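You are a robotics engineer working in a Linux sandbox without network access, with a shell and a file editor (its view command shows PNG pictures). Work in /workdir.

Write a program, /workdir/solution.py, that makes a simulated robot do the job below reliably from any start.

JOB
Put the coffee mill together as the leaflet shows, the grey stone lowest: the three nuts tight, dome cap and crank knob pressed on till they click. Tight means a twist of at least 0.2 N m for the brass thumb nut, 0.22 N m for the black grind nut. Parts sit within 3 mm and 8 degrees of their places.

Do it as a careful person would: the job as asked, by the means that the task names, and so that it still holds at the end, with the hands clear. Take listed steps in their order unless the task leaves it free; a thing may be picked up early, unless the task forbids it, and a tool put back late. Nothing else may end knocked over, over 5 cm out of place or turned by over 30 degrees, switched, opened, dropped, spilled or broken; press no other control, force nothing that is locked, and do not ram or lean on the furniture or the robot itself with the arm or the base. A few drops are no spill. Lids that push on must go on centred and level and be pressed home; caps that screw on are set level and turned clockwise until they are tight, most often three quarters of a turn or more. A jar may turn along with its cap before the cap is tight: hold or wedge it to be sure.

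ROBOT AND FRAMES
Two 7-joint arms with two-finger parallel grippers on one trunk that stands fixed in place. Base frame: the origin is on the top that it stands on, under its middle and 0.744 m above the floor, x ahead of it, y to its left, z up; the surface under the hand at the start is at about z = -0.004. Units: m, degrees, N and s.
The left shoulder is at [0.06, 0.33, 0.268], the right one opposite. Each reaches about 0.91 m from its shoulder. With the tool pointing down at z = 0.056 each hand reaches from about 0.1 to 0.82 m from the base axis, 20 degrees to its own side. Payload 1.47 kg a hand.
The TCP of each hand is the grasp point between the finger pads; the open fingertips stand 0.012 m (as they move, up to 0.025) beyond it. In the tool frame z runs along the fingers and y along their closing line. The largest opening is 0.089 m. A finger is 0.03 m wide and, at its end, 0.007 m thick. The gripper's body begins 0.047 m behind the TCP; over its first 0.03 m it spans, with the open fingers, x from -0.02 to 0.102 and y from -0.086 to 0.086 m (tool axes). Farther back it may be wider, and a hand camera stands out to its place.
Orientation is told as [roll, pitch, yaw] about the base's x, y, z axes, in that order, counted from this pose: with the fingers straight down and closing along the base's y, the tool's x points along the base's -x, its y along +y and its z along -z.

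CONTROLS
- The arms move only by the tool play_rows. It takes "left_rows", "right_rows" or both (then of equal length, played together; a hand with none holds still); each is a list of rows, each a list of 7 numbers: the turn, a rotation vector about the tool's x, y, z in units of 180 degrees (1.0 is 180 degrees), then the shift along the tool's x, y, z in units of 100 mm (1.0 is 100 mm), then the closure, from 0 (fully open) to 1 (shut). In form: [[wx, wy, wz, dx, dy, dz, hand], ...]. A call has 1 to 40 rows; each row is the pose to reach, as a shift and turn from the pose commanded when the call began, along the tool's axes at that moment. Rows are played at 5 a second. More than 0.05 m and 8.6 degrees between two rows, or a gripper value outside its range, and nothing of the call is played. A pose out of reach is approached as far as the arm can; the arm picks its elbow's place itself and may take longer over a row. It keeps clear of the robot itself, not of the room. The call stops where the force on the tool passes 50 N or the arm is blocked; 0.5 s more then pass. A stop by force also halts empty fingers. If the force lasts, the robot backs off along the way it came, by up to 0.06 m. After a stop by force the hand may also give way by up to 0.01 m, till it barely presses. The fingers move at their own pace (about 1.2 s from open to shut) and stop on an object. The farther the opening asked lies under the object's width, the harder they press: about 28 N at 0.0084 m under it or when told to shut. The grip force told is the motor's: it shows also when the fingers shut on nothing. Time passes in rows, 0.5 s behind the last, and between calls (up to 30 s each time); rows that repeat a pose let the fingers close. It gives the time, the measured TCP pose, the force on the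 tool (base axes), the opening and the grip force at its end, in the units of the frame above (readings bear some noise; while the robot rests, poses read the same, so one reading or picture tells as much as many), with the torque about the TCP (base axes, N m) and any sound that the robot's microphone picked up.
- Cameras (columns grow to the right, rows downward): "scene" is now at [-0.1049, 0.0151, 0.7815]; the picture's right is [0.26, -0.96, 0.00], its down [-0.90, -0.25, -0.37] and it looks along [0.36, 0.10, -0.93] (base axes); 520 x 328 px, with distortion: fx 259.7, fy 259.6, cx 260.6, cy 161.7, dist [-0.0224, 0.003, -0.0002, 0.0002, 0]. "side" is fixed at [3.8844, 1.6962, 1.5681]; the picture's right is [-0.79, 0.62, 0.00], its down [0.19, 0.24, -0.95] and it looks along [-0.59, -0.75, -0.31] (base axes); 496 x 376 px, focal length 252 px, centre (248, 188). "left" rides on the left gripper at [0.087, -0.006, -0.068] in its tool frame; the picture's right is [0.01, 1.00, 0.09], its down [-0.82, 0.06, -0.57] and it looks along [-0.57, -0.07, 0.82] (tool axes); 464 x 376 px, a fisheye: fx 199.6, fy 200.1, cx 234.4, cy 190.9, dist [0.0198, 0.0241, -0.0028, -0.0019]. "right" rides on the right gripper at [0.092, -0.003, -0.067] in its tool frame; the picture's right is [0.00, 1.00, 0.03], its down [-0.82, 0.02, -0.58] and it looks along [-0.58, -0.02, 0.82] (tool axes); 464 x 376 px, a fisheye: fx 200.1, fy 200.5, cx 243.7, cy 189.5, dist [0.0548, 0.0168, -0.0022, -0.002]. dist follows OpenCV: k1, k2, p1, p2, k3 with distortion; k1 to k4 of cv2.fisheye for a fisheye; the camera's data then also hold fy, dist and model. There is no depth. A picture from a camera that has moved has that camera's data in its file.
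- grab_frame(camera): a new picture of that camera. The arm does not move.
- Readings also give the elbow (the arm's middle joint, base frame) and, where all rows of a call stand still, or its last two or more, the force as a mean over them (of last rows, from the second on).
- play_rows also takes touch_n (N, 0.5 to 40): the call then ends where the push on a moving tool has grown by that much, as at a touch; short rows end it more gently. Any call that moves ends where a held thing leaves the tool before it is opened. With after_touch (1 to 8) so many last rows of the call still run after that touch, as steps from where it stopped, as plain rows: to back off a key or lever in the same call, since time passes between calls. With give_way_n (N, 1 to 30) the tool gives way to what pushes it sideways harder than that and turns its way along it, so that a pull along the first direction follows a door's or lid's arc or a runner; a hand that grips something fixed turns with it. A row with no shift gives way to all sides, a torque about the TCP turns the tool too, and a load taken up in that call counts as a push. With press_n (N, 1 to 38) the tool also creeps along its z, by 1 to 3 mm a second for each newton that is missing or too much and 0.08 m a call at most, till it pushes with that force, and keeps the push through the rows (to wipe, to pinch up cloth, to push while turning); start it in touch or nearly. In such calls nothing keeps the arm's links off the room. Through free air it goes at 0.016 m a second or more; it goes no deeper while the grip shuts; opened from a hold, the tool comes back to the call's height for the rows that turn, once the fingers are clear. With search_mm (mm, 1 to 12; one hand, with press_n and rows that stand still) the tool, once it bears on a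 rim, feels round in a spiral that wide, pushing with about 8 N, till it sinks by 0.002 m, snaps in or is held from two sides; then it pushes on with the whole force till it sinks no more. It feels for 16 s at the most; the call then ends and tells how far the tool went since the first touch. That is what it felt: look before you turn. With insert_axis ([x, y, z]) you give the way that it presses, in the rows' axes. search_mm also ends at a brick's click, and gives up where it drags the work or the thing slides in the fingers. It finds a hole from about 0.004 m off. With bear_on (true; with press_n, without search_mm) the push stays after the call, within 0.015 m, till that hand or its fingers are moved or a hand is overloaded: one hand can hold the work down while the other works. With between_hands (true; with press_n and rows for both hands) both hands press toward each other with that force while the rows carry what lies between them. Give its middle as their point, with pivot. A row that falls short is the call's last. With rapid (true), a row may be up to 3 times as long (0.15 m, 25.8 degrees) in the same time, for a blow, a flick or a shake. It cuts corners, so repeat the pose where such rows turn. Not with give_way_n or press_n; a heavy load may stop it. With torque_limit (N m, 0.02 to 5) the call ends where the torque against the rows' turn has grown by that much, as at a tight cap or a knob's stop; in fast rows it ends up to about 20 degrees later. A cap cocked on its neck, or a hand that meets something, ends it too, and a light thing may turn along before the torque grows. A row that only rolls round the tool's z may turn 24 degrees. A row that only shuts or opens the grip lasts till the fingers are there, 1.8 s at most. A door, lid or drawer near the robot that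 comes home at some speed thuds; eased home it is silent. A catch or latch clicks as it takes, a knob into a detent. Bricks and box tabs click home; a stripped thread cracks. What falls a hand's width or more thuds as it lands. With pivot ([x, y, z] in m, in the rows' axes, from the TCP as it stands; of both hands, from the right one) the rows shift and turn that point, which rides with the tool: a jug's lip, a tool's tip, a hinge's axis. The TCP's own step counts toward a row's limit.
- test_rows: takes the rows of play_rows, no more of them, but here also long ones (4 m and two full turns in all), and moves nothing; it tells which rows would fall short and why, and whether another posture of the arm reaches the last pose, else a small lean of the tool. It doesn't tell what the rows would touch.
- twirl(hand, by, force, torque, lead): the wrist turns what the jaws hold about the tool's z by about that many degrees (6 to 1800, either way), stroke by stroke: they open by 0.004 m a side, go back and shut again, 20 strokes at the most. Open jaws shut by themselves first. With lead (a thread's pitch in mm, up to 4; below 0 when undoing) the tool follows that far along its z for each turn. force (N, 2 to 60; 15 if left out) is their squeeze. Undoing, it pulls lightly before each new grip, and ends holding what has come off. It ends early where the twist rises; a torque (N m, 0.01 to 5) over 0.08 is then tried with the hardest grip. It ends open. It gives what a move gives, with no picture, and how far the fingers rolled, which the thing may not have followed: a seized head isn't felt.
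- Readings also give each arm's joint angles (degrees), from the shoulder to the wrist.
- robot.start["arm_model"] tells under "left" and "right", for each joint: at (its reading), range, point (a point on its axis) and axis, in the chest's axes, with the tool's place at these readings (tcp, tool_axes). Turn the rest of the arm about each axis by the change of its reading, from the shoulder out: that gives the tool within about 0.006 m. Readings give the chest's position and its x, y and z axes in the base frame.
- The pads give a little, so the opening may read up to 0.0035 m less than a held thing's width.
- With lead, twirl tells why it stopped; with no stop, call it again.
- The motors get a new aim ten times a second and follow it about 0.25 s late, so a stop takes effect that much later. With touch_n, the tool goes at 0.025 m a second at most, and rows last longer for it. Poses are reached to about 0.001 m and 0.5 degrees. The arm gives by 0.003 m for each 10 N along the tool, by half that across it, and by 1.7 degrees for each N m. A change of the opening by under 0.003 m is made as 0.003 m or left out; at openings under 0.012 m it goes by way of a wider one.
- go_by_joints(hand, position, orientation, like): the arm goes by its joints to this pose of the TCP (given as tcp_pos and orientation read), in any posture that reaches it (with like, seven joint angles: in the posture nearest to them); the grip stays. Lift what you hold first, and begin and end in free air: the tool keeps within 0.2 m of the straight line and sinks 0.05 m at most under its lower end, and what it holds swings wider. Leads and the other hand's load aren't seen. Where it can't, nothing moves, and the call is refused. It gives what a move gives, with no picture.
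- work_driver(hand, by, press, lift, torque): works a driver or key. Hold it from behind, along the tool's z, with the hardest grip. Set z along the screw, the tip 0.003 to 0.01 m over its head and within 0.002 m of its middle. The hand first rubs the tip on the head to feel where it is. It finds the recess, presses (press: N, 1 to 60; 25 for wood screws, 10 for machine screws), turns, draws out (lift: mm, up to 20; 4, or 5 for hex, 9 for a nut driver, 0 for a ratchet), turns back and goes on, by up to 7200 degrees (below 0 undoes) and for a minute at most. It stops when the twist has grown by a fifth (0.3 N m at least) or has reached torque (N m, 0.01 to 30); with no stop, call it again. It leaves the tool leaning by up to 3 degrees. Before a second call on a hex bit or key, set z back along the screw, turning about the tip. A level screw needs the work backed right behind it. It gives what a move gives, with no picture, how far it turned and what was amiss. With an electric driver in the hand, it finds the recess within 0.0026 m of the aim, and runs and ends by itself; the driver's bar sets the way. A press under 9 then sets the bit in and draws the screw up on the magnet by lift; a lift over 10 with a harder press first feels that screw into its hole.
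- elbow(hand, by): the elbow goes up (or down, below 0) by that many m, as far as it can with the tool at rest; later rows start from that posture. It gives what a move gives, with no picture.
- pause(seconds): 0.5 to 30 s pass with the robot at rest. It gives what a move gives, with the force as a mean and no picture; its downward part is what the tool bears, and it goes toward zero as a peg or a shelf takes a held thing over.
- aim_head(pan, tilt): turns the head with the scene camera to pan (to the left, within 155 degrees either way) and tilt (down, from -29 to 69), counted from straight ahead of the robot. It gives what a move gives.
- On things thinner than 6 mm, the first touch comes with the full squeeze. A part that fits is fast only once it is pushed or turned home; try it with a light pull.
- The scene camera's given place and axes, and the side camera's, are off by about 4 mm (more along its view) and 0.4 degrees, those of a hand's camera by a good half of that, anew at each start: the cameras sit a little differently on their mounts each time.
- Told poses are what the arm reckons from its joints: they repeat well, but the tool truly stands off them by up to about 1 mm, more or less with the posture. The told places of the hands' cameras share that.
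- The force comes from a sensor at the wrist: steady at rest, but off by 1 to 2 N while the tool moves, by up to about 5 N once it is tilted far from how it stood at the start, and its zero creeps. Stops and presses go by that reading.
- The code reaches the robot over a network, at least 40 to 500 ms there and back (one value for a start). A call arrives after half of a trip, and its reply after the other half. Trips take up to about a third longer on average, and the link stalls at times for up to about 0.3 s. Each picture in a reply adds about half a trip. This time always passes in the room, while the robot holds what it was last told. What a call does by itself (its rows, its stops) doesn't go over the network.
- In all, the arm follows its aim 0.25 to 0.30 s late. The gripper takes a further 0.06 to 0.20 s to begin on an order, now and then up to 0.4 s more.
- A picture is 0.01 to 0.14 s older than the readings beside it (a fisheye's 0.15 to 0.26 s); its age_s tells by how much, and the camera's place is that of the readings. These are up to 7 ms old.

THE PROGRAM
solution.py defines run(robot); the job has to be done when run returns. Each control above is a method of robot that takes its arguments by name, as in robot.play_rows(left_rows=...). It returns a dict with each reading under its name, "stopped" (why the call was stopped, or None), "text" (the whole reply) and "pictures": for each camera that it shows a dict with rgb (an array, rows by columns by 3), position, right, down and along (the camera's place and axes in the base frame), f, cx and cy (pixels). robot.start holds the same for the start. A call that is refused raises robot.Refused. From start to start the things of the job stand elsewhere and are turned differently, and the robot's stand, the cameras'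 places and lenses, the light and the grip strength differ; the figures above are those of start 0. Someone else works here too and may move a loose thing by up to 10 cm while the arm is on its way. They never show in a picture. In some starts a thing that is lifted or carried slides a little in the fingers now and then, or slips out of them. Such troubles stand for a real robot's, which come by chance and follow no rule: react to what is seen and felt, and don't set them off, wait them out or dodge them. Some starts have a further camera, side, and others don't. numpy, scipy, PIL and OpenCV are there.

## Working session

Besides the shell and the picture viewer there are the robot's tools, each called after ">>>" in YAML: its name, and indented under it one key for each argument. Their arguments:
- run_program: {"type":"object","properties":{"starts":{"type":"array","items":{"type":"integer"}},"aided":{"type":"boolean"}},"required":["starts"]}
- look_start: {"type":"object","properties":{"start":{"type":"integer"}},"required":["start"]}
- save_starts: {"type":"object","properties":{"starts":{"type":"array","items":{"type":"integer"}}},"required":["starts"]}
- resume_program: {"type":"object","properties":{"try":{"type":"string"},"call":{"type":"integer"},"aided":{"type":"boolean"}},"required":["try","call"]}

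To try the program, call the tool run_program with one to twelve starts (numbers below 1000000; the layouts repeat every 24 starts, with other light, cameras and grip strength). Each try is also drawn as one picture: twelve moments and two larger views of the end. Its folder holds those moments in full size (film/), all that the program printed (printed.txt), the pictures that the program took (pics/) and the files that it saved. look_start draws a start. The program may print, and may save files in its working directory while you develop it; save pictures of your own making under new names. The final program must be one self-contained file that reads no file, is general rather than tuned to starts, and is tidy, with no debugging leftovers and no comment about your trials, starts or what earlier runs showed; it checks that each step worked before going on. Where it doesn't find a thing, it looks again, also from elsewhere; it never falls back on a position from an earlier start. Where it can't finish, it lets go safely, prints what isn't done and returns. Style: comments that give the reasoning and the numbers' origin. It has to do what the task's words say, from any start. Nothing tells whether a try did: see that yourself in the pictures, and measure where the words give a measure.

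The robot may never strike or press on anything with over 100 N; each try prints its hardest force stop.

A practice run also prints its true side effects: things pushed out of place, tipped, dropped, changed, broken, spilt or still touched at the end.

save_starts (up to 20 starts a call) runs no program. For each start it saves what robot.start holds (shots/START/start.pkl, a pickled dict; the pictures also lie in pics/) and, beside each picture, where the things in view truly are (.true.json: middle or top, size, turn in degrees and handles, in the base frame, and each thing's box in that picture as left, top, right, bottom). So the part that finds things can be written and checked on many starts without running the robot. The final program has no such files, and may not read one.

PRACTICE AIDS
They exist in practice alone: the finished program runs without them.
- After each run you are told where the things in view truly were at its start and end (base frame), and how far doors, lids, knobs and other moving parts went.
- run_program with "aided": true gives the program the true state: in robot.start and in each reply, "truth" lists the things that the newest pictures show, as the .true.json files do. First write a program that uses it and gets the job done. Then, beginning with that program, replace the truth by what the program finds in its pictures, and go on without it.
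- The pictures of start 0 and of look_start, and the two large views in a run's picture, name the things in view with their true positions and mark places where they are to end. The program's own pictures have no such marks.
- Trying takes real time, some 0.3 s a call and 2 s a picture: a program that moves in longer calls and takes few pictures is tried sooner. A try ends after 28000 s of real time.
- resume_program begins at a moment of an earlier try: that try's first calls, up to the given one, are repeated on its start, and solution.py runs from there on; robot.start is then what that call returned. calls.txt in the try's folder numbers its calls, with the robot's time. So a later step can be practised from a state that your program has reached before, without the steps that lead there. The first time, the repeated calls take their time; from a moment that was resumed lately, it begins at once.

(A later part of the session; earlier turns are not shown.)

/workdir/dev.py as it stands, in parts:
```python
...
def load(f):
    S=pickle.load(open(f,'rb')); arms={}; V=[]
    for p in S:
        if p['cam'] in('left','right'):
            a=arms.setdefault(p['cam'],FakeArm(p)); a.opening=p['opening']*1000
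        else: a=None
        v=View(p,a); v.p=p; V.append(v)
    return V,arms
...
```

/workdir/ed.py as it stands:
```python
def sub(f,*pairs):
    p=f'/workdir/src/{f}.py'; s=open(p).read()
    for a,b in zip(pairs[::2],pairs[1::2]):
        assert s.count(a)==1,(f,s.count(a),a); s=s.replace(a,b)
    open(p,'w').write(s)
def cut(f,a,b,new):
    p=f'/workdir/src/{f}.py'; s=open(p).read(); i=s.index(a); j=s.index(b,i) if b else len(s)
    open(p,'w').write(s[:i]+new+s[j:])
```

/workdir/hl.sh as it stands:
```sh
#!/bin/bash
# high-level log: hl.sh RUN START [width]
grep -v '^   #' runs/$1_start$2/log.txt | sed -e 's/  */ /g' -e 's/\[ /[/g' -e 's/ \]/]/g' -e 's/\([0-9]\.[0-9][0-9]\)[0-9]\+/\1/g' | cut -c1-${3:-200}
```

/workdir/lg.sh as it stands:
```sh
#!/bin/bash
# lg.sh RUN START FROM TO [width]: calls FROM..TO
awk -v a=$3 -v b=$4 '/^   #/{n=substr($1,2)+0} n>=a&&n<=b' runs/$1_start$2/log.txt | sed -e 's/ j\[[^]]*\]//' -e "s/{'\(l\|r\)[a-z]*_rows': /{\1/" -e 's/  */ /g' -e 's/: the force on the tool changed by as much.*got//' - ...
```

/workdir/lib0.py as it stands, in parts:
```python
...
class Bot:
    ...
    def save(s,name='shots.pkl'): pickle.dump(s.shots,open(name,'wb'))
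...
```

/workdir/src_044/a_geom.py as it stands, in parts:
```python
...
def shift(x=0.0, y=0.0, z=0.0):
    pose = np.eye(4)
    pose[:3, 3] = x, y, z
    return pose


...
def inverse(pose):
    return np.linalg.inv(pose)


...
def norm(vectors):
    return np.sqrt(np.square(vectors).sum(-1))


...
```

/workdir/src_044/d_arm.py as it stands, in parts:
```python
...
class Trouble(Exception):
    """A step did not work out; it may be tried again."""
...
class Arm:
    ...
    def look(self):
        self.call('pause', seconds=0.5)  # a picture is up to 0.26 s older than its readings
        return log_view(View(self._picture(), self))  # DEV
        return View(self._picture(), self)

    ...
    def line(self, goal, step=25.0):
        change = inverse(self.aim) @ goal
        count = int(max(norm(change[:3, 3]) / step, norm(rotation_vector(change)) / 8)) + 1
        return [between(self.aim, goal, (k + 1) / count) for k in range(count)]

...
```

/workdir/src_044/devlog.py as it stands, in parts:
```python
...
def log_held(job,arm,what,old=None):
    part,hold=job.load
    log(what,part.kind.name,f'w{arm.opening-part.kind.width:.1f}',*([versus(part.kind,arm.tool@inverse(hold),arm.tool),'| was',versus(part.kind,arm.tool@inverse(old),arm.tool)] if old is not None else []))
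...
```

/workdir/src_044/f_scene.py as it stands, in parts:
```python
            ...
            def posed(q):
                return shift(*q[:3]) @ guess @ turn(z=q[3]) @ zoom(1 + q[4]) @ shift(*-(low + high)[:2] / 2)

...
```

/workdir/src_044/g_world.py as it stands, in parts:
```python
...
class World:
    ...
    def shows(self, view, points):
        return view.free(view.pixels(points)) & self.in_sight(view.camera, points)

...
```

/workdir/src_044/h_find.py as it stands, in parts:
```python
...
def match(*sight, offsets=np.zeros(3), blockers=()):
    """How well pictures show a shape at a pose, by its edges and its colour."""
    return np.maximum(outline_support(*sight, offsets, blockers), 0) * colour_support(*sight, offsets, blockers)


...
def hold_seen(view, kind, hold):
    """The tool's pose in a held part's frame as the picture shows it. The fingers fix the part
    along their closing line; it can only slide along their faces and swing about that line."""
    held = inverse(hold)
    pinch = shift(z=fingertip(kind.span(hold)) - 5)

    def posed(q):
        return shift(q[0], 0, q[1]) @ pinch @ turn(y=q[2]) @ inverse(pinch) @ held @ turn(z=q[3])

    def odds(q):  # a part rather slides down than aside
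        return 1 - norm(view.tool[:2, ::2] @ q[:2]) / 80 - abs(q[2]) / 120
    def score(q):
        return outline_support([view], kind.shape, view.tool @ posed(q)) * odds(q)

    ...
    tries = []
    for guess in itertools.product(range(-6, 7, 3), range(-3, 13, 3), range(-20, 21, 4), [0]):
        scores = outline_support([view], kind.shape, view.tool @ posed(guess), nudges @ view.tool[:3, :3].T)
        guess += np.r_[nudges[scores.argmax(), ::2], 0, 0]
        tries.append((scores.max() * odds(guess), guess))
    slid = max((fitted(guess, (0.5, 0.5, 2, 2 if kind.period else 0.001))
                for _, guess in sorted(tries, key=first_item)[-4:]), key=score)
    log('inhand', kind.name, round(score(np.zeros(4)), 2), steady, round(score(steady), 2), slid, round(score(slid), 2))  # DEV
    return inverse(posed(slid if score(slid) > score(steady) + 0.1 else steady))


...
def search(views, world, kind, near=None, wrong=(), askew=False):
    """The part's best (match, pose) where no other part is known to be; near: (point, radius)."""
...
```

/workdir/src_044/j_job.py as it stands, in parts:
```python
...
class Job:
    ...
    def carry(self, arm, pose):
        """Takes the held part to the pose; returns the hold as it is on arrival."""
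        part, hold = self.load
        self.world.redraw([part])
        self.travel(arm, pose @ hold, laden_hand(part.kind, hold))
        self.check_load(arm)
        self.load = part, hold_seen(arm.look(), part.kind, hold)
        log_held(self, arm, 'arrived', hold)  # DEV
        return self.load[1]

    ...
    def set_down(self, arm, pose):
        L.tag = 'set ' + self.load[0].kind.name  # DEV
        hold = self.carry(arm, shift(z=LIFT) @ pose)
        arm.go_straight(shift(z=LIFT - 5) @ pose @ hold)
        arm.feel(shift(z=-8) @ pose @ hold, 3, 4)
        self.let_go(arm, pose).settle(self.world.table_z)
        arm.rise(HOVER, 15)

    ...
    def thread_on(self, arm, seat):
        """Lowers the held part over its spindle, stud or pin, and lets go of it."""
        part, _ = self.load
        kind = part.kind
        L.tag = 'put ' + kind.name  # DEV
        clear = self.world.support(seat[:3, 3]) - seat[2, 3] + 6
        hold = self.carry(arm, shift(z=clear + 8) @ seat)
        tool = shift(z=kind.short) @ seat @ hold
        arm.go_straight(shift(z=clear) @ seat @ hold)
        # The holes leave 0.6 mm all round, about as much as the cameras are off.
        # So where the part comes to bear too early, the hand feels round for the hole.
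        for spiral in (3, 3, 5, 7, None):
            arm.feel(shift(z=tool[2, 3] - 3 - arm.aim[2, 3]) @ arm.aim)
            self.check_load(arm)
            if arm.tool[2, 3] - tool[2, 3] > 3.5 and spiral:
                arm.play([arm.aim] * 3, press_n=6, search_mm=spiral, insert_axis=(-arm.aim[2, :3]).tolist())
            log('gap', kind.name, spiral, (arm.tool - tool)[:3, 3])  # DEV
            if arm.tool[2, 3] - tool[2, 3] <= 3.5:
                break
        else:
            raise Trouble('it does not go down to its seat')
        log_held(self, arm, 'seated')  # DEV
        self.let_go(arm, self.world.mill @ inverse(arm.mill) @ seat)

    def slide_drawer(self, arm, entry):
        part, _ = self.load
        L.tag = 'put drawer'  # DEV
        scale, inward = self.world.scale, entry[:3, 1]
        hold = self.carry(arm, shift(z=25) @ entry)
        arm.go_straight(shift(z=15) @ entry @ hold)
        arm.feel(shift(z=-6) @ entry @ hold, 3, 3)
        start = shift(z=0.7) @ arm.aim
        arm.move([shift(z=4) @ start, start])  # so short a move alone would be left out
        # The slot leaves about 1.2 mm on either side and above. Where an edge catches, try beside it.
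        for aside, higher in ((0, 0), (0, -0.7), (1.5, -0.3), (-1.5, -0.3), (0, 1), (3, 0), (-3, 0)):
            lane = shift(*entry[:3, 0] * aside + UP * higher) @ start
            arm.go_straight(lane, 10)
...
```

```bash
cd /workdir && F='s/ j\[[^]]*\]//; s/  */ /g; s/go_by_joints {[^}]*}/GBJ/; s/ r[0-9]* play_rows//; s/_rows//; s/ T\[[^]]*\]//; s/: the force on the tool changed by as much.*got//'; grep -B4 "the arm fell short" runs/045_start379/log.txt | sed -e "$F" | cut -c1-330 | head -6;  grep -B3 "the arm fell short" runs/043_start360/log.txt | sed -e "$F" | cut -c1-330 | head -5; ./hl.sh 045 379 150 | grep "white\|sleeve" | grep -v "^seen\|^guess\|^close\|^final\|^gripped" | cut -c1-130 | head -24
```

```text
gap thumb nut 3 [ 0.37 1.22 -0.8 ]
seated thumb nut w-1.9
 #890 t1409.5 {'right': 1} p[341.5 202.6 130.3] o[ -0.3 1.8 -89. ] w34.7 g0.1 F[-0.8 0.2 0.3] 
 #894 t1411.8 {'right': 3} p[347.8 196.7 193.2] o[ -0.1 1.4 -89.5] w34.7 g0.1 F[-0.6 0.2 0.3] 
TROUBLE screw thumb nut Trouble('the arm fell short')
 test right [ 75.08 497.37 299.53 -77.35 -0. ] 13 right hand would fall short: row 3, 4, 5, 6, 7, 8, 9, 10, 11, 12, 13 (row 3: the arm would meet the other arm; short by 0.021 m and 0.0 degrees; another posture of the arm reaches the last pose)
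 test right [ 75.08 497.37 299.53 -77.35 -0. ] 18 right hand would fall short: row 3, 4, 5, 6, 7, 8, 9, 10, 11, 12, 13, 14, 15, 16, 17, 18 (row 3: the arm would meet the other arm; short by 0.01 m and 0.0 degrees; another posture of the arm reaches t
 #550 t826.8 {'right': 5} p[235.5 304.9 217.4] o[ 0. 0.1 166.6] w13.0 g27.9 F[-0.6 0.5 -1. ] right hand out of reach, approached as far as the arm can: row 5 (row 5: the arm would meet the other arm; short by 0.009 m and 0.0 degrees)
TROUBLE put sleeve Trouble('the arm fell short')
PLAN sleeve left mount 0.3 [-54.5 402.86 86.53 -36.63 -0.] [-34.86 345.91 155.05 -50.85 -0.]
inhand sleeve 0.72 [-0.01 -0.11 0.88 -0.73] 0.69 [0.06 -0.23 0.77 -0.83] 0.7
arrived sleeve w0.3 err[-0.19 0.52 -0.6] yaw -0 lean 1/0 | was err[-0.55 0.52 -0.49] yaw 0 lean 0/0
gap sleeve 3 [0.26 -0.42 11.35]
gap sleeve 3 [0.46 -0.32 0.55]
seated sleeve w0.3
PLAN white stone right mount 1.8 [80.22 650.04 24.93 -93.6 33.] [59.13 551.71 101.51 34.66 33.]
TROUBLE pick white stone NoWay(Refused('it found no way there; nothing moved'))
PLAN white stone left mount 2.8 [-9.97 112.12 24.93 -3.41 33.] [-36.28 353.05 101.51 -49.93 33.]
inhand white stone 0.2 [0.49 0.5 -0.51 0.14] 0.26 [4.88 -0.88 9.93 -0.09] 0.3
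arrived white stone w-0.7 err[-1.75 -0.1 1.58] yaw 4 lean 1/43 | was err[-2.19 -0.1 1.06] yaw 4 lean 0/43
gap white stone 3 [-3.13 5.27 104.8]
gap white stone 3 [-3.03 5.37 104.6]
gap white stone 5 [-2.63 5.37 104.5]
gap white stone 7 [-3.23 5.27 104.3]
gap white stone None [-3.23 5.27 104.3]
TROUBLE put white stone Trouble('it does not go down to its seat')
inhand white stone 0.24 [-0.43 -0.36 0.21 0.02] 0.31 [0.97 3.07 11.34 -0.08] 0.44
arrived white stone w-0.7 err[0.8 0.05 4.17] yaw 4 lean 11/41 | was err[-1.34 0.05 1.76] yaw 4 lean 0/41
PLAN white stone right mount 0.7 [27.18 420.39 24.93 -72.18 33.] [57.34 546.5 101.51 -68.55 33.]
TROUBLE pick white stone Moved('it lies otherwise')
PLAN white stone right mount 3.3 [27.4 420.22 24.93 -32.29 33.] [57.36 537.89 101.51 -113.57 33.]
inhand white stone 0.75 [-0.49 0.18 -0.23 0.24] 0.75 [-0.11 -0.22 -0.17 0.26] 0.76
arrived white stone w-0.7 err[-1.11 -0.01 -0.44] yaw -1 lean 0/0 | was err[-0.59 -0.01 -0.63] yaw -1 lean 0/0
```

```bash
cd /workdir && cat > st2.py <<'E'
import re,glob,sys,numpy as np,collections
D=collections.defaultdict(list); bad=[]
for f in sorted(glob.glob('runs/0*/log.txt')):
    if int(f[5:8])<34: continue
    Ls=open(f).read().split('\n')
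    for a,b in zip(Ls,Ls[1:]):
        m=re.match(r'inhand ([a-z ]+) ([-\d.]+) \[(.*?)\] ([-\d.]+) \[(.*?)\] ([-\d.]+)',a)
        n=re.match(r'arrived .*? err\[(.*?)\] yaw (\S+) lean (\d+)/(\d+) \| was err\[(.*?)\] yaw \S+ lean (\d+)/',b)
        if m and n:
            e=np.linalg.norm([float(x) for x in n[1].split()]); e0=np.linalg.norm([float(x) for x in n[5].split()]); s=max(float(m[4]),float(m[6]))
            if e0>3 or abs(int(n[6])-int(n[4]))>5 or e>2.5: bad.append(f'{f[5:8]}:{f[14:17]} {m[1]} {m[4]}/{m[6]} e{e0:.0f}>{e:.1f} lean {n[6]}>{n[3]}/{n[4]}')
            else: D[m[1]].append(s)
for k,v in D.items(): print(k,len(v),sorted(v)[:4],np.median(v))
print(len(bad)); print('\n'.join(bad))
E
python st2.py | cut -c1-100 | head -60
```

```text
drawer 92 [0.64, 0.64, 0.65, 0.66] 0.71
grey stone 66 [0.61, 0.61, 0.62, 0.62] 0.74
sleeve 67 [0.5, 0.53, 0.53, 0.57] 0.69
white stone 61 [0.5, 0.58, 0.58, 0.58] 0.73
casing 60 [0.65, 0.67, 0.67, 0.68] 0.77
hopper 57 [0.65, 0.65, 0.65, 0.66] 0.73
thumb nut 154 [0.39, 0.54, 0.6, 0.6] 0.82
worm 66 [0.24, 0.54, 0.61, 0.61] 0.72
crank 74 [0.58, 0.58, 0.59, 0.61] 0.725
washer 59 [0.44, 0.54, 0.54, 0.55] 0.79
grind nut 60 [0.44, 0.45, 0.46, 0.46] 0.76
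cap 68 [0.3, 0.32, 0.39, 0.39] 0.485
knob 137 [0.42, 0.42, 0.44, 0.45] 0.57
spacer 62 [0.46, 0.47, 0.49, 0.5] 0.715
63
034:181 drawer 0.03/0.41 e22>8.7 lean 0>3/11
034:181 spacer 0.27/0.56 e3>3.5 lean 0>1/0
034:181 knob 0.47/0.72 e4>1.8 lean 0>2/0
034:185 thumb nut 0.58/0.69 e1>2.9 lean 0>0/0
034:187 white stone 0.23/0.37 e3>4.0 lean 0>12/42
034:190 grey stone 0.19/0.78 e4>0.7 lean 0>2/2
035:195 thumb nut 0.16/0.81 e4>1.6 lean 0>2/0
035:195 knob -0.03/0.18 e9>8.4 lean 78>78/79
035:196 drawer 0.51/0.85 e2>3.2 lean 0>3/3
035:196 casing 0.64/0.78 e2>3.6 lean 0>2/0
035:196 knob 0.55/0.74 e2>3.0 lean 78>79/78
035:196 knob 0.72/0.88 e4>4.3 lean 0>2/2
035:200 hopper 0.23/0.73 e8>0.7 lean 0>4/4
035:201 knob 0.89/0.9 e3>2.9 lean 0>0/0
035:208 drawer 0.8/0.8 e2>2.6 lean 100>98/100
035:209 hopper 0.03/0.67 e7>0.6 lean 0>4/4
035:209 crank 0.63/0.77 e5>0.7 lean 0>4/4
036:216 worm 0.65/0.65 e1>1.7 lean 0>1/180
036:217 drawer 0.39/0.8 e4>1.3 lean 0>4/3
036:217 drawer 0.29/0.71 e5>1.3 lean 0>3/4
036:217 sleeve 0.8/0.8 e2>2.9 lean 0>1/0
036:218 knob 0.63/0.83 e2>3.0 lean 0>1/3
036:221 crank 0.48/0.57 e4>2.0 lean 0>4/3
036:221 knob 0.69/0.86 e2>4.4 lean 0>0/1
036:222 white stone 0.23/0.67 e5>1.5 lean 0>2/3
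036:222 spacer 0.29/0.52 e1>3.2 lean 0>0/0
036:226 casing 0.55/0.66 e1>3.3 lean 0>3/0
036:227 drawer 0.13/0.36 e5>5.0 lean 0>24/42
036:227 grey stone 0.74/0.74 e2>2.6 lean 0>0/0
036:227 casing 0.5/0.62 e0>3.0 lean 0>6/0
037:242 drawer 0.43/0.74 e7>1.7 lean 0>5/5
037:242 worm 0.8/0.84 e1>1.2 lean 10>11/170
037:242 worm 0.68/0.69 e1>1.3 lean 0>0/180
037:242 knob 0.04/0.55 e6>3.4 lean 0>0/1
037:251 drawer 0.14/0.45 e7>5.5 lean 0>24/35
037:259 drawer 0.12/0.58 e10>2.3 lean 0>10/10
037:259 sleeve 0.24/0.61 e9>6.8 lean 0>13/11
037:259 sleeve 0.48/0.5 e8>7.9 lean 90>90/87
037:259 sleeve 0.28/0.78 e1>5.8 lean 0>4/4
037:259 white stone 0.19/0.31 e4>6.1 lean 0>21/48
037:259 white stone -0.01/0.37 e3>5.4 lean 0>22/29
037:259 crank 0.52/0.62 e2>3.5 lean 0>3/2
037:259 knob 0.88/0.88 e3>2.7 lean 0>0/1
041:254 knob 0.75/0.85 e3>3.2 lean 0>0/2
042:337 knob 0.9/0.9 e3>2.5 lean 0>0/2
```

```bash
cd /workdir && ./lg.sh 045 379 885 897 260 | head -20; grep -n "^ *89[1-4][ .:]" runs/045_start379/calls.txt | cut -c1-420 | head -5; grep "#89[0-5] " runs/045_start379/log.txt | grep -o "j\[[^]]*\]"
```

```text
 #886 view 130 right put thumb nut
inhand thumb nut 0.85 [0. 0. 0. 0.] 0.85 [0.74 -0.45 -1.54 -0.] 0.84
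arrived thumb nut w-0.2 err[-0.39 0.76 -0.59] yaw 37 lean 0/0 | was err[-0.39 0.76 -0.59] yaw 37 lean 0/0
 #887 t1388.0 {r1} p[340.8 201.3 146.9] o[-0.1 0.2 -89.8] w24.8 g23.5 F[-0.4 0.3 0.1] T[-0.06 -0.02 -0.01] 
 #888 t1389.5 {r4, touch_n: 4} p[341.1 201.8 139.8] o[-0.1 0.2 -89.8] w24.8 g23.8 F[-0.7 0.1 0.8] T[-0.08 -0.06 -0.01] stopped in row 4
 #889 t1407.7 {r3, press_n: 6, search_mm: 3, insert_axis: [-0.0, -0.0, 1.0]} p[341.6 202.5 130.4] o[-0.3 1.8 -89.] w23.1 g23.4 F[-5.3 7.1 2.4] T[0.01 0. -0.02] the right tool went since the first touch: [0.0001, 0.0016, -0.0009]
gap thumb nut 3 [0.37 1.22 -0.8]
seated thumb nut w-1.9
 #890 t1409.5 {r1} p[341.5 202.6 130.3] o[-0.3 1.8 -89.] w34.7 g0.1 F[-0.8 0.2 0.3] T[-0.04 -0.06 -0.01] 
 #894 t1411.8 {r3} p[347.8 196.7 193.2] o[-0.1 1.4 -89.5] w34.7 g0.1 F[-0.6 0.2 0.3] T[-0.04 -0.04 -0.01] 
TROUBLE screw thumb nut Trouble(the arm fell short)
 #895 t1413.5 {r4} p[347.7 197.2 248.6] o[-0.1 1.3 -89.5] w34.7 g0.1 F[-1.1 -0.1 0.2] T[0. -0.11 -0.02] 
891:891 1410.2 s test_rows
892:892 1410.4 s test_rows
893:893 1411.8 s play_rows
894:894 1413.5 s play_rows
j[58, 30, 5, 93, -2, 56, -28]
j[57, 26, 5, 88, -2, 65, -28]
j[57, 24, 6, 81, -2, 73, -28]
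```

```bash
cd /workdir && cat > st3.py <<'E'
import re,glob,numpy as np
out=[]
for f in sorted(glob.glob('runs/0*/log.txt')):
    if int(f[5:8])<35: continue
    Ls=[l for l in open(f) if l.startswith('   #') and ' p[' in l or l.startswith('seated')]
    P=lambda l,k='p':np.array([float(x) for x in re.search(' '+k+r'\[(.*?)\]',l)[1].split()])
    for i,l in enumerate(Ls[:-4]):
        if 'search_mm' in l and Ls[i+1].startswith('seated') and 'play_rows' in Ls[i+3]:
            d=P(Ls[i+3])-P(Ls[i+2]); out.append((np.hypot(*d[:2]),f[5:8]+':'+f[14:17],Ls[i+1][7:13],d.round(1),P(l,'F'),re.sub(r'.*first touch','',l.strip())[30:130]))
out.sort(key=lambda x:-x[0]); print(len(out),np.percentile([o[0] for o in out],[50,75,90,95]))
for o in out[:10]+out[100:103]: print(*o[1:])
E
python st3.py | cut -c1-190; grep "#889 " runs/045_start379/log.txt | cut -c200-600
```

```text
213 [0.41231056 0.67082039 1.34961655 3.305012  ]
045:379 thumb  [ 6.3 -5.9 62.9] [-5.3  7.1  2.4] 
042:349 thumb  [ 2.3 -6.8 62.1] [-3.6 10.8  3.8] 
044:369 grey s [ 1.8  6.5 52.9] [ -3.3 -16.1   5.5] 
042:339 worm w [-0.3  5.8 51.2] [ -0.7 -12.3   4.6] 
043:361 grey s [ 0.5  4.3 53.2] [-3.2 -7.7  4.1] 
036:217 thumb  [-1.2  4.1 60.5] [ -3.7 -15.4  10.6] 
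042:340 grey s [-0.8  3.9 50.9] [-2.6 -4.4  8.4] 
036:216 grey s [ 3.7  1.4 54. ] [-12.9  -2.8   3.5] 
036:226 grind  [-0.3  3.7 34.7] [-0.2 -7.9  6.4] 
044:371 casing [-3.3  1.1 53.1] [6.3 0.6 2.9] 
045:377 white  [-0.4  0.2 55.4] [0.4 1.2 1.7] 
035:199 washer [ 0.3 -0.3 54.9] [0.4 0.1 1.7]  stopped in row 3 (right hand): it sank and bears again, or is held from two sides; the commanded po
037:261 washer [ 0.3  0.3 54.7] [-0.5 -0.1  0.9] stopped in row 3 (left hand): it sank and bears again, or is held from two sides; the commanded pose
 -0.02] j[58, 30, 5, 93, -2, 56, -28] the right tool went since the first touch: [0.0001, 0.0016, -0.0009]
```

```bash
cd /workdir && python - <<'E'
from ed import *
sub('h_find','''    """The tool's pose in a held part's frame as the picture shows it. The fingers fix the part
    along their closing line; it can only slide along their faces and swing about that line."""''','''    """The tool's pose in a held part's frame as the picture shows it, and its edges' support. The fingers
    fix the part along their closing line; it can only slide along their faces and swing about that line."""''',
'''    return inverse(posed(slid if score(slid) > score(steady) + 0.1 else steady))''','''    best = slid if score(slid) > score(steady) + 0.1 else steady
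    return inverse(posed(best)), score(best)''')
sub('j_job','''        """Takes the held part to the pose; returns the hold as it is on arrival."""''','''        """Takes the held part to the pose; returns the hold as it is on arrival, and how plainly that shows."""''',
'''        self.load = part, hold_seen(arm.look(), part.kind, hold)
        log_held(self, arm, 'arrived', hold)  # DEV
        return self.load[1]''','''        was = hold  # DEV
        hold, support = hold_seen(arm.look(), part.kind, hold)
        self.load = part, hold
        log_held(self, arm, 'arrived', was)  # DEV
        return hold, support''',
'''        hold = self.carry(arm, shift(z=LIFT) @ pose)''','''        hold, _ = self.carry(arm, shift(z=LIFT) @ pose)''',
'''        hold = self.carry(arm, shift(z=clear + 8) @ seat)
''','''        hold, support = self.carry(arm, shift(z=clear + 8) @ seat)
        if support < 0.4 and kind.width > 40:  # a big part that hangs about as it was taken comes to 0.5 and more
            raise Trouble('it has swung round in the fingers')
''',
'''        hold = self.carry(arm, shift(z=25) @ entry)''','''        hold, _ = self.carry(arm, shift(z=25) @ entry)''')
E
grep -n "hold_seen\|self.carry(" src/*.py | cut -c1-120; python st2.py | tail -18 | cut -c1-80
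```

```text
src/h_find.py:124:def hold_seen(view, kind, hold):
src/j_job.py:341:        hold, support = hold_seen(arm.look(), part.kind, hold)
src/j_job.py:354:        hold, _ = self.carry(arm, shift(z=LIFT) @ pose)
src/j_job.py:416:        hold, support = self.carry(arm, shift(z=clear + 8) @ seat)
src/j_job.py:440:        hold, _ = self.carry(arm, shift(z=25) @ entry)
042:339 drawer 0.35/0.72 e6>1.7 lean 0>4/4
042:339 knob 0.9/0.9 e3>2.6 lean 0>0/1
042:349 knob 0.79/0.85 e3>3.2 lean 0>0/1
042:352 drawer 0.48/0.67 e6>1.4 lean 0>5/6
042:352 hopper 0.27/0.73 e4>1.2 lean 0>1/1
042:352 worm 0.36/0.37 e0>0.4 lean 10>9/170
042:352 worm 0.67/0.67 e1>1.6 lean 0>0/179
043:360 white stone 0.47/0.47 e2>2.0 lean 0>1/180
043:360 washer 0.66/0.63 e3>2.6 lean 0>0/0
044:370 knob 0.43/0.55 e1>3.3 lean 0>0/1
044:371 drawer 0.16/0.36 e4>7.5 lean 1>25/41
044:374 knob 0.89/0.89 e3>2.5 lean 0>0/0
045:376 hopper 0.32/0.71 e7>0.9 lean 0>3/3
045:379 white stone 0.26/0.3 e2>2.4 lean 0>1/43
045:379 white stone 0.31/0.44 e2>4.2 lean 0>11/41
045:380 drawer 0.57/0.78 e4>1.3 lean 0>3/3
045:380 casing 0.54/0.73 e1>4.4 lean 0>2/0
045:380 hopper 0.43/0.59 e6>3.5 lean 0>2/2
```

```bash
cd /workdir && grep " view .*\(white\|grey\) stone" runs/043_start360/log.txt | awk '{print $3,$5,$6}' | tr '\n' ';'; grep -n "Kind('grey\|Kind('white\|Kind('worm\|Kind('casing" -A2 src/e_parts.py | cut -c1-150
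```

```text
52 confirm grey;53 confirm grey;69 pick grey;70 pick grey;71 set grey;72 pick grey;73 pick grey;74 put grey;81 pick white;82 pick white;83 find white;84 find white;85 find white;86 confirm white;87 confirm white;88 confirm white;89 pick white;90 pick white;91 find white;92 find white;93 find white;94 confirm white;95 confirm white;96 confirm white;97 pick white;98 pick white;99 put white;123:    Kind('grey stone', bored([(rod(24.1, 0, 16), 'grey')], SQUARE_HOLE, 16),
124-         width=48.2, hold=4, seat=DECK, period=90, tilts=(33,)),
125-    Kind('sleeve', bored([(box(-5.6, 5.6, -5.6, 5.6, 0, 77), 'steel')], ROUND_HOLE, 77),
--
127:    Kind('white stone', bored([(rod(24.1, 0, 16), 'white')], SQUARE_HOLE, 16),
128-         width=48.2, hold=4, seat=BOSS_TOP, period=90, tilts=(33,)),
129:    Kind('casing', Shape([(rod(28.6, 0, 36), 'brass')], [(ring(24.9, 36), None)]),
130-         width=57.2, hold=20, seat=DECK, rests=(0, 90), tilts=(33,)),
131-    Kind('hopper', Shape([(box(-80.2, 80.2, -28.5, 28.5, 0, 2.5), 'copper'),
--
137:    Kind('worm', bored([(rod(10.6, 0, 48), 'steel')], SQUARE_HOLE, 48),
138-         width=21.2, hold=41, seat=92, period=90, rests=(0, 90)),
139-    Kind('crank', bored([(rod(15.1, 0, 14), 'brass'), (box(-35.9, -12, -7.3, 7.3, 0, 12), 'brass'),
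```

```bash
cd /workdir && python crop.py "43:360:white stone:81,89,97,98" "43:360:grey stone:72,73" 2>&1 | tail -3; python - <<'E'
from PIL import Image
a=Image.open('/workdir/v/a.png'); b=Image.open('/workdir/v/leaf.png'); print(b.size)
b=b.resize((a.width,int(b.height*a.width/b.width))); c=Image.new('RGB',(a.width,a.height+b.height)); c.paste(a,(0,0)); c.paste(b,(0,a.height)); c.save('/workdir/v/a.png')
E
```

```text
(2734, 1801)
```

View /workdir/v/a.png

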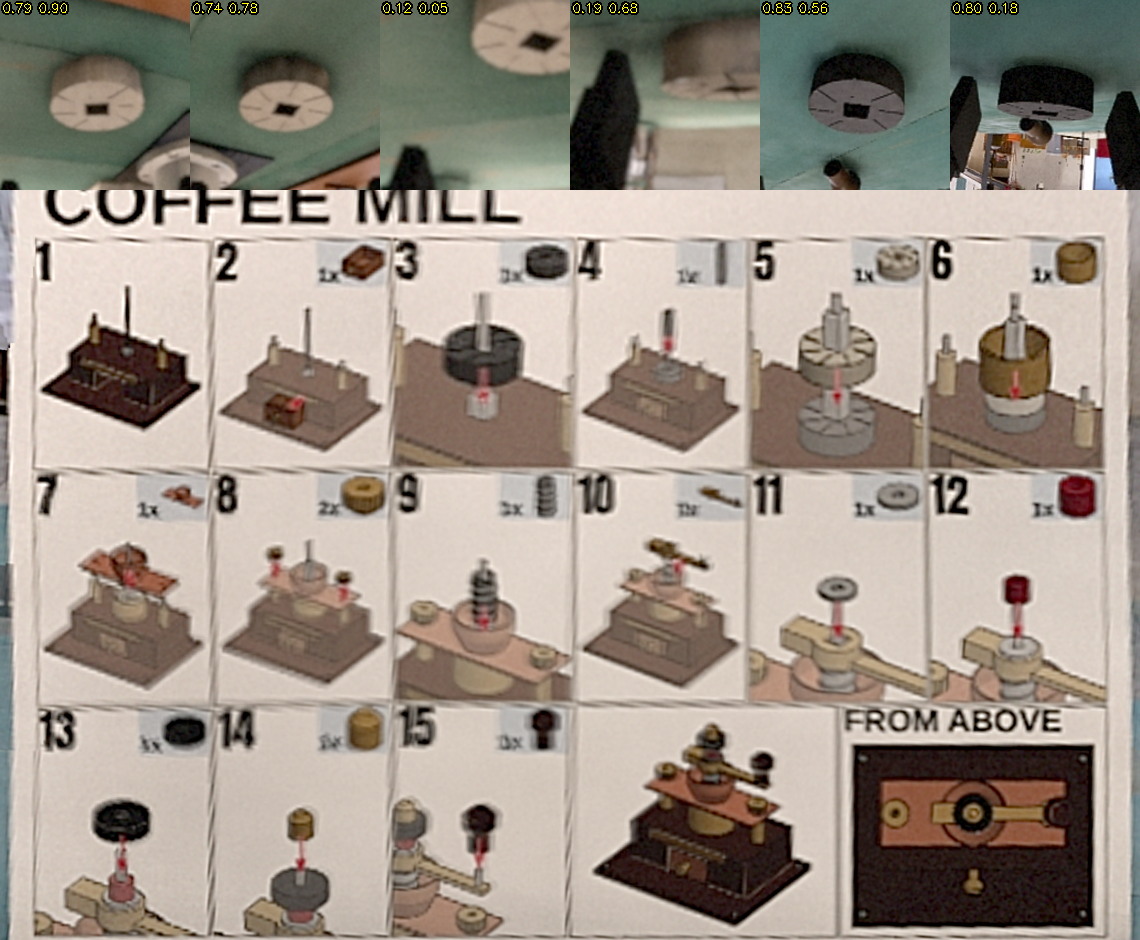

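>>> run_program:
  starts: [384,386,388,389,392,400,403,407]
  aided: true

```text
start 384: the program ran to its end; ended at 2136 s after 1559 calls; force stops 0; side effects: none; picture: runs/046_start384/film.png
truly, at the start (base frame, m): grounds drawer middle [0.03, 0.137, 0.014], turned -44.0 degrees; grey bed stone middle [-0.015, -0.097, 0.005], turned 36.0 degrees; white runner stone middle [0.15, 0.463, 0.005], turned -73.0 degrees; square drive sleeve middle [0.235, 0.304, 0.046], turned 166.0 degrees; stone casing middle [0.107, -0.01, 0.015], turned 44.0 degrees; copper hopper middle [0.268, -0.067, 0.015], turned -117.0 degrees; feed worm middle [0.376, -0.14, 0.022], turned -53.0 degrees; mill crank middle [0.123, -0.184, 0.007], turned -41.0 degrees; thrust washer middle [0.256, 0.373, 0.015], turned 87.0 degrees; red spacer middle [0.41, 0.212, 0.003], turned 33.0 degrees; brass thumb nut middle [0.485, 0.557, 0.004], turned 91.0 degrees; brass thumb nut middle [0.335, 0.452, 0.004], turned 96.0 degrees; black grind nut middle [0.22, -0.278, 0.003], turned -83.0 degrees; dome cap middle [0.09, 0.219, 0.005], turned 165.0 degrees; crank knob middle [0.323, 0.198, 0.01], turned -141.0 degrees; parts board middle [0.255, 0.423, 0.01], turned 90.0 degrees
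truly, at the end (base frame, m): grounds drawer middle [0.21, 0.149, 0.022], turned 86.0 degrees; white runner stone middle [0.187, 0.15, 0.085], turned 177.0 degrees; stone casing middle [0.187, 0.15, 0.079], turned -1.0 degrees; copper hopper middle [0.187, 0.15, 0.117], turned -94.0 degrees; feed worm middle [0.187, 0.151, 0.119], turned 88.0 degrees; mill crank middle [0.188, 0.176, 0.155], turned 87.0 degrees; thrust washer middle [0.187, 0.15, 0.16], turned 37.0 degrees; brass thumb nut middle [0.182, 0.079, 0.109], turned -15.0 degrees; brass thumb nut middle [0.193, 0.222, 0.109], turned -119.0 degrees; black grind nut middle [0.187, 0.151, 0.181], turned 152.0 degrees; dome cap middle [0.187, 0.151, 0.199], turned 30.0 degrees; crank knob middle [0.191, 0.23, 0.169], turned 173.0 degrees; coffee pot middle [-0.169, 0.704, 0.092], turned 105.0 degrees; nail brush middle [-0.241, -0.77, 0.012], turned 111.0 degrees

start 386: the program ran to its end; ended at 2033 s after 1284 calls; force stops 0; side effects: none; picture: runs/046_start386/film.png
truly, at the start (base frame, m): grounds drawer middle [0.432, 0.369, 0.014], turned 53.0 degrees; grey bed stone middle [0.284, 0.393, 0.005], turned 10.0 degrees; white runner stone middle [0.188, 0.327, 0.005], turned 119.0 degrees; square drive sleeve middle [0.285, 0.066, 0.047], turned 41.0 degrees; stone casing middle [0.195, 0.246, 0.016], turned -146.0 degrees; copper hopper middle [0.56, 0.514, 0.016], turned -101.0 degrees; feed worm middle [0.201, 0.552, 0.022], turned -180.0 degrees; mill crank middle [0.405, -0.069, 0.008], turned 170.0 degrees; thrust washer middle [0.262, 0.006, 0.015], turned -119.0 degrees; red spacer middle [0.348, 0.048, 0.003], turned -135.0 degrees; brass thumb nut middle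 [0.104, -0.098, 0.005], turned -24.0 degrees; brass thumb nut middle [0.196, 0.145, 0.005], turned 85.0 degrees; black grind nut middle [0.441, 0.127, 0.004], turned 161.0 degrees; dome cap middle [0.503, 0.133, 0.005], turned 104.0 degrees; crank knob middle [0.481, -0.181, 0.01], turned -177.0 degrees; pestle middle [0.719, 0.589, 0.088], turned -16.0 degrees
truly, at the end (base frame, m): grounds drawer middle [0.325, 0.224, 0.023], turned -97.0 degrees; white runner stone middle [0.349, 0.222, 0.087], turned -98.0 degrees; stone casing middle [0.348, 0.22, 0.081], turned 49.0 degrees; copper hopper middle [0.348, 0.221, 0.12], turned -97.0 degrees; feed worm middle [0.349, 0.221, 0.122], turned 173.0 degrees; mill crank middle [0.346, 0.197, 0.159], turned -97.0 degrees; thrust washer middle [0.348, 0.221, 0.164], turned 170.0 degrees; brass thumb nut middle [0.357, 0.294, 0.112], turned -7.0 degrees; brass thumb nut middle [0.341, 0.148, 0.112], turned -166.0 degrees; black grind nut middle [0.349, 0.221, 0.186], turned -35.0 degrees; dome cap middle [0.349, 0.221, 0.203], turned 14.0 degrees; crank knob middle [0.339, 0.141, 0.173], turned -36.0 degrees

start 388: the program ran to its end; ended at 1764 s after 1332 calls; force stops 0; side effects: none; picture: runs/046_start388/film.png
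truly, at the start (base frame, m): grounds drawer middle [0.247, 0.598, 0.008], turned 5.0 degrees; grey bed stone middle [0.392, 0.397, 0.0], turned -60.0 degrees; white runner stone middle [0.528, 0.359, 0.0], turned -157.0 degrees; square drive sleeve middle [0.277, 0.021, 0.038], turned 64.0 degrees; stone casing middle [0.13, 0.128, 0.01], turned 12.0 degrees; copper hopper middle [0.424, 0.545, 0.01], turned 49.0 degrees; feed worm middle [0.235, 0.358, 0.016], turned -148.0 degrees; mill crank middle [0.17, 0.248, 0.002], turned -173.0 degrees; thrust washer middle [0.283, -0.017, 0.009], turned 98.0 degrees; red spacer middle [0.407, -0.082, -0.002], turned 64.0 degrees; brass thumb nut middle [0.391, 0.041, -0.001], turned -97.0 degrees; brass thumb nut middle [0.226, 0.124, 0.003], turned 85.0 degrees; black grind nut middle [0.091, 0.027, -0.002], turned -35.0 degrees; dome cap middle [0.215, 0.072, 0.0], turned -14.0 degrees; crank knob middle [0.459, 0.136, 0.005], turned -99.0 degrees; parts board middle [0.291, -0.065, 0.005], turned -84.0 degrees
truly, at the end (base frame, m): grounds drawer middle [0.33, 0.199, 0.016], turned -95.0 degrees; stone casing middle [0.352, 0.197, 0.069], turned 12.0 degrees; copper hopper middle [0.351, 0.198, 0.105], turned 85.0 degrees; feed worm middle [0.351, 0.198, 0.106], turned 86.0 degrees; mill crank middle [0.35, 0.175, 0.14], turned -95.0 degrees; brass thumb nut middle [0.346, 0.131, 0.097], turned 150.0 degrees; brass thumb nut middle [0.357, 0.265, 0.097], turned 120.0 degrees; black grind nut middle [0.351, 0.198, 0.165], turned 105.0 degrees; dome cap middle [0.352, 0.198, 0.183], turned -74.0 degrees; crank knob middle [0.346, 0.124, 0.154], turned 5.0 degrees

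start 389: the program ran to its end; ended at 1712 s after 1156 calls; force stops 0; side effects: none; picture: runs/046_start389/film.png
truly, at the start (base frame, m): grounds drawer middle [0.475, -0.081, 0.014], turned -157.0 degrees; grey bed stone middle [0.371, 0.098, 0.006], turned 161.0 degrees; white runner stone middle [0.038, 0.184, 0.006], turned 49.0 degrees; square drive sleeve middle [0.423, -0.281, 0.043], turned -8.0 degrees; stone casing middle [0.193, -0.2, 0.015], turned -147.0 degrees; copper hopper middle [0.191, 0.085, 0.015], turned -99.0 degrees; feed worm middle [0.003, 0.109, 0.021], turned -47.0 degrees; mill crank middle [0.58, -0.307, 0.008], turned 148.0 degrees; thrust washer middle [0.442, -0.309, 0.015], turned -40.0 degrees; red spacer middle [0.559, -0.167, 0.004], turned -103.0 degrees; brass thumb nut middle [0.527, -0.044, 0.005], turned -122.0 degrees; brass thumb nut middle [0.632, -0.396, 0.005], turned 157.0 degrees; black grind nut middle [0.294, -0.397, 0.004], turned 136.0 degrees; dome cap middle [0.437, 0.039, 0.006], turned 119.0 degrees; crank knob middle [0.638, -0.196, 0.01], turned 84.0 degrees; leaflet middle [0.535, 0.158, 0.121], turned -50.0 degrees
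truly, at the end (base frame, m): grounds drawer middle [0.324, -0.125, 0.022], turned -46.0 degrees; grey bed stone middle [0.339, -0.111, 0.064], turned -47.0 degrees; stone casing middle [0.339, -0.11, 0.073], turned 49.0 degrees; copper hopper middle [0.339, -0.11, 0.108], turned -46.0 degrees; feed worm middle [0.339, -0.11, 0.11], turned 134.0 degrees; mill crank middle [0.355, -0.127, 0.143], turned -47.0 degrees; thrust washer middle [0.339, -0.11, 0.148], turned -85.0 degrees; brass thumb nut middle [0.293, -0.063, 0.101], turned 134.0 degrees; brass thumb nut middle [0.385, -0.158, 0.101], turned -91.0 degrees; black grind nut middle [0.339, -0.11, 0.167], turned -90.0 degrees; dome cap middle [0.339, -0.11, 0.183], turned -91.0 degrees; crank knob middle [0.389, -0.163, 0.156], turned -104.0 degrees; corner post middle [-0.345, 0.733, 0.061], turned 44.0 degrees; corner post middle [-0.382, 0.771, 0.061], turned 44.0 degrees

start 392: the program ran to its end; ended at 1870 s after 1148 calls; force stops 0; side effects: none; picture: runs/046_start392/film.png
truly, at the start (base frame, m): grounds drawer middle [0.304, -0.179, 0.011], turned -142.0 degrees; grey bed stone middle [0.175, -0.21, 0.002], turned 42.0 degrees; white runner stone middle [0.079, -0.236, 0.002], turned -150.0 degrees; square drive sleeve middle [0.551, -0.061, 0.043], turned 44.0 degrees; stone casing middle [0.115, 0.027, 0.013], turned -84.0 degrees; copper hopper middle [0.192, 0.169, 0.013], turned 59.0 degrees; feed worm middle [0.201, 0.006, 0.019], turned 14.0 degrees; mill crank middle [0.625, 0.077, 0.005], turned -12.0 degrees; thrust washer middle [0.615, -0.075, 0.012], turned -19.0 degrees; red spacer middle [0.569, 0.008, 0.0], turned 6.0 degrees; brass thumb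 nut middle [0.519, -0.014, 0.002], turned 122.0 degrees; brass thumb nut middle [0.628, 0.188, 0.002], turned 168.0 degrees; black grind nut middle [0.42, 0.176, 0.001], turned -174.0 degrees; dome cap middle [0.585, 0.14, 0.002], turned 45.0 degrees; crank knob middle [0.873, -0.011, 0.007], turned 15.0 degrees; leaflet middle [0.466, 0.322, 0.127], turned 3.0 degrees
truly, at the end (base frame, m): grounds drawer middle [0.391, -0.024, 0.019], turned 4.0 degrees; white runner stone middle [0.389, -0.001, 0.081], turned -177.0 degrees; stone casing middle [0.39, -0.002, 0.075], turned -115.0 degrees; copper hopper middle [0.39, -0.001, 0.112], turned -176.0 degrees; feed worm middle [0.389, -0.002, 0.114], turned 4.0 degrees; mill crank middle [0.414, 0.0, 0.15], turned 4.0 degrees; brass thumb nut middle [0.319, -0.006, 0.104], turned 146.0 degrees; brass thumb nut middle [0.46, 0.004, 0.104], turned -120.0 degrees; black grind nut middle [0.389, -0.001, 0.175], turned 114.0 degrees; dome cap middle [0.389, -0.001, 0.194], turned 45.0 degrees; crank knob middle [0.467, 0.004, 0.164], turned 168.0 degrees

start 400: the program ran to its end; ended at 2085 s after 1435 calls; force stops 0; side effects: none; picture: runs/046_start400/film.png
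truly, at the start (base frame, m): grounds drawer middle [0.45, 0.337, 0.012], turned 19.0 degrees; grey bed stone middle [0.538, 0.593, 0.003], turned -115.0 degrees; white runner stone middle [0.35, -0.106, 0.003], turned -38.0 degrees; square drive sleeve middle [0.21, 0.069, 0.044], turned 161.0 degrees; stone casing middle [0.537, 0.134, 0.014], turned 43.0 degrees; copper hopper middle [0.588, 0.336, 0.014], turned 41.0 degrees; feed worm middle [0.464, 0.003, 0.02], turned -126.0 degrees; mill crank middle [0.426, -0.263, 0.006], turned -131.0 degrees; thrust washer middle [0.18, 0.035, 0.013], turned 24.0 degrees; red spacer middle [0.053, 0.163, 0.001], turned -49.0 degrees; brass thumb nut middle [0.284, 0.145, 0.011], turned -64.0 degrees; brass thumb nut middle [0.166, -0.077, 0.003], turned -32.0 degrees; black grind nut middle [0.591, 0.46, 0.002], turned 1.0 degrees; dome cap middle [0.167, -0.146, 0.003], turned -25.0 degrees; crank knob middle [0.355, -0.002, 0.008], turned -92.0 degrees; leaflet middle [0.631, -0.061, 0.125], turned -135.0 degrees
truly, at the end (base frame, m): grounds drawer middle [0.369, 0.172, 0.021], turned -131.0 degrees; white runner stone middle [0.387, 0.157, 0.083], turned 50.0 degrees; stone casing middle [0.387, 0.156, 0.077], turned 73.0 degrees; copper hopper middle [0.387, 0.156, 0.115], turned -131.0 degrees; feed worm middle [0.387, 0.157, 0.117], turned -40.0 degrees; mill crank middle [0.371, 0.138, 0.154], turned -131.0 degrees; thrust washer middle [0.387, 0.157, 0.159], turned -16.0 degrees; brass thumb nut middle [0.34, 0.103, 0.107], turned -55.0 degrees; brass thumb nut middle [0.434, 0.211, 0.107], turned -128.0 degrees; black grind nut middle [0.387, 0.157, 0.18], turned 96.0 degrees; dome cap middle [0.387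, 0.157, 0.198], turned 4.0 degrees; crank knob middle [0.336, 0.096, 0.168], turned 11.0 degrees

start 403: the program ran to its end; ended at 1572 s after 1201 calls; force stops 0; side effects: none; picture: runs/046_start403/film.png
truly, at the start (base frame, m): grounds drawer middle [0.151, 0.089, 0.012], turned 2.0 degrees; grey bed stone middle [0.136, 0.525, 0.004], turned 101.0 degrees; white runner stone middle [0.16, 0.313, 0.004], turned -100.0 degrees; square drive sleeve middle [0.294, 0.002, 0.043], turned 178.0 degrees; stone casing middle [0.403, 0.524, 0.014], turned -8.0 degrees; copper hopper middle [0.438, 0.221, 0.014], turned -81.0 degrees; feed worm middle [0.402, 0.391, 0.02], turned 31.0 degrees; mill crank middle [0.188, -0.095, 0.006], turned 110.0 degrees; thrust washer middle [0.294, -0.067, 0.013], turned 123.0 degrees; red spacer middle [0.295, -0.163, 0.01], turned 66.0 degrees; brass thumb nut middle [0.504, -0.313, 0.003], turned -37.0 degrees; brass thumb nut middle [0.5, -0.212, 0.003], turned 47.0 degrees; black grind nut middle [0.469, 0.043, 0.002], turned 67.0 degrees; dome cap middle [0.21, -0.291, 0.004], turned 62.0 degrees; crank knob middle [0.517, -0.051, 0.008], turned -145.0 degrees; parts board middle [0.288, -0.117, 0.009], turned -90.0 degrees
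truly, at the end (base frame, m): grounds drawer middle [0.322, 0.132, 0.02], turned -88.0 degrees; white runner stone middle [0.344, 0.132, 0.08], turned 94.0 degrees; stone casing middle [0.344, 0.131, 0.074], turned 173.0 degrees; copper hopper middle [0.344, 0.132, 0.111], turned -88.0 degrees; feed worm middle [0.344, 0.132, 0.112], turned -177.0 degrees; mill crank middle [0.345, 0.108, 0.147], turned -88.0 degrees; thrust washer middle [0.344, 0.132, 0.152], turned 103.0 degrees; red spacer middle [0.344, 0.132, 0.159], turned 42.0 degrees; brass thumb nut middle [0.341, 0.201, 0.103], turned -79.0 degrees; brass thumb nut middle [0.347, 0.064, 0.103], turned 175.0 degrees; black grind nut middle [0.344, 0.132, 0.172], turned -28.0 degrees; dome cap middle [0.344, 0.132, 0.189], turned 107.0 degrees; crank knob middle [0.347, 0.056, 0.161], turned -141.0 degrees

start 407: the program ran to its end; ended at 3400 s after 2460 calls; force stops 0; side effects: none; picture: runs/046_start407/film.png
truly, at the start (base frame, m): grounds drawer middle [0.606, -0.205, 0.011], turned 107.0 degrees; grey bed stone middle [-0.056, 0.189, 0.003], turned -90.0 degrees; white runner stone middle [0.044, -0.1, 0.003], turned 45.0 degrees; square drive sleeve middle [0.409, -0.369, 0.042], turned 77.0 degrees; stone casing middle [0.15, -0.043, 0.013], turned 45.0 degrees; copper hopper middle [0.138, 0.15, 0.013], turned 19.0 degrees; feed worm middle [0.266, 0.002, 0.019], turned -161.0 degrees; mill crank middle [0.264, 0.113, 0.005], turned 73.0 degrees; thrust washer middle [0.432, -0.397, 0.012], turned 158.0 degrees; red spacer middle [0.429, -0.25, 0.001], turned 71.0 degrees; brass thumb nut middle [0.363, -0.23, 0.01], turned -145.0 degrees; brass thumb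 nut middle [0.536, -0.039, 0.002], turned -45.0 degrees; black grind nut middle [0.71, -0.312, 0.001], turned 162.0 degrees; dome cap middle [0.491, -0.189, 0.003], turned 10.0 degrees; crank knob middle [0.436, -0.025, 0.008], turned 13.0 degrees; leaflet middle [0.618, 0.092, 0.125], turned -45.0 degrees
truly, at the end (base frame, m): grounds drawer middle [0.321, -0.136, 0.02], turned -41.0 degrees; grey bed stone middle [0.335, -0.119, 0.063], turned 51.0 degrees; white runner stone middle [0.358, 0.044, 0.003], turned 152.0 degrees; square drive sleeve middle [0.335, -0.12, 0.11], turned -128.0 degrees; stone casing middle [0.15, -0.043, 0.013], turned 45.0 degrees; copper hopper middle [0.138, 0.15, 0.013], turned 19.0 degrees; feed worm middle [0.266, 0.002, 0.019], turned -161.0 degrees; mill crank middle [0.264, 0.113, 0.005], turned 73.0 degrees; thrust washer middle [0.432, -0.397, 0.012], turned 158.0 degrees; brass thumb nut middle [0.363, -0.23, 0.01], turned -145.0 degrees; brass thumb nut middle [0.536, -0.039, 0.002], turned -45.0 degrees; black grind nut middle [0.71, -0.312, 0.001], turned 162.0 degrees; crank knob middle [0.436, -0.025, 0.008], turned 13.0 degrees; corner post middle [-0.421, 0.657, 0.061], turned 49.0 degrees; corner post middle [-0.463, 0.693, 0.061], turned 49.0 degrees; nail brush middle [-0.15, 0.773, 0.013], turned -16.0 degrees
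Stopped at the white stone: it was not found. Not done: white stone, casing, hopper, thumb nut, thumb nut, worm, crank, washer, spacer, grind nut, cap, knob, setting of the crank.
```

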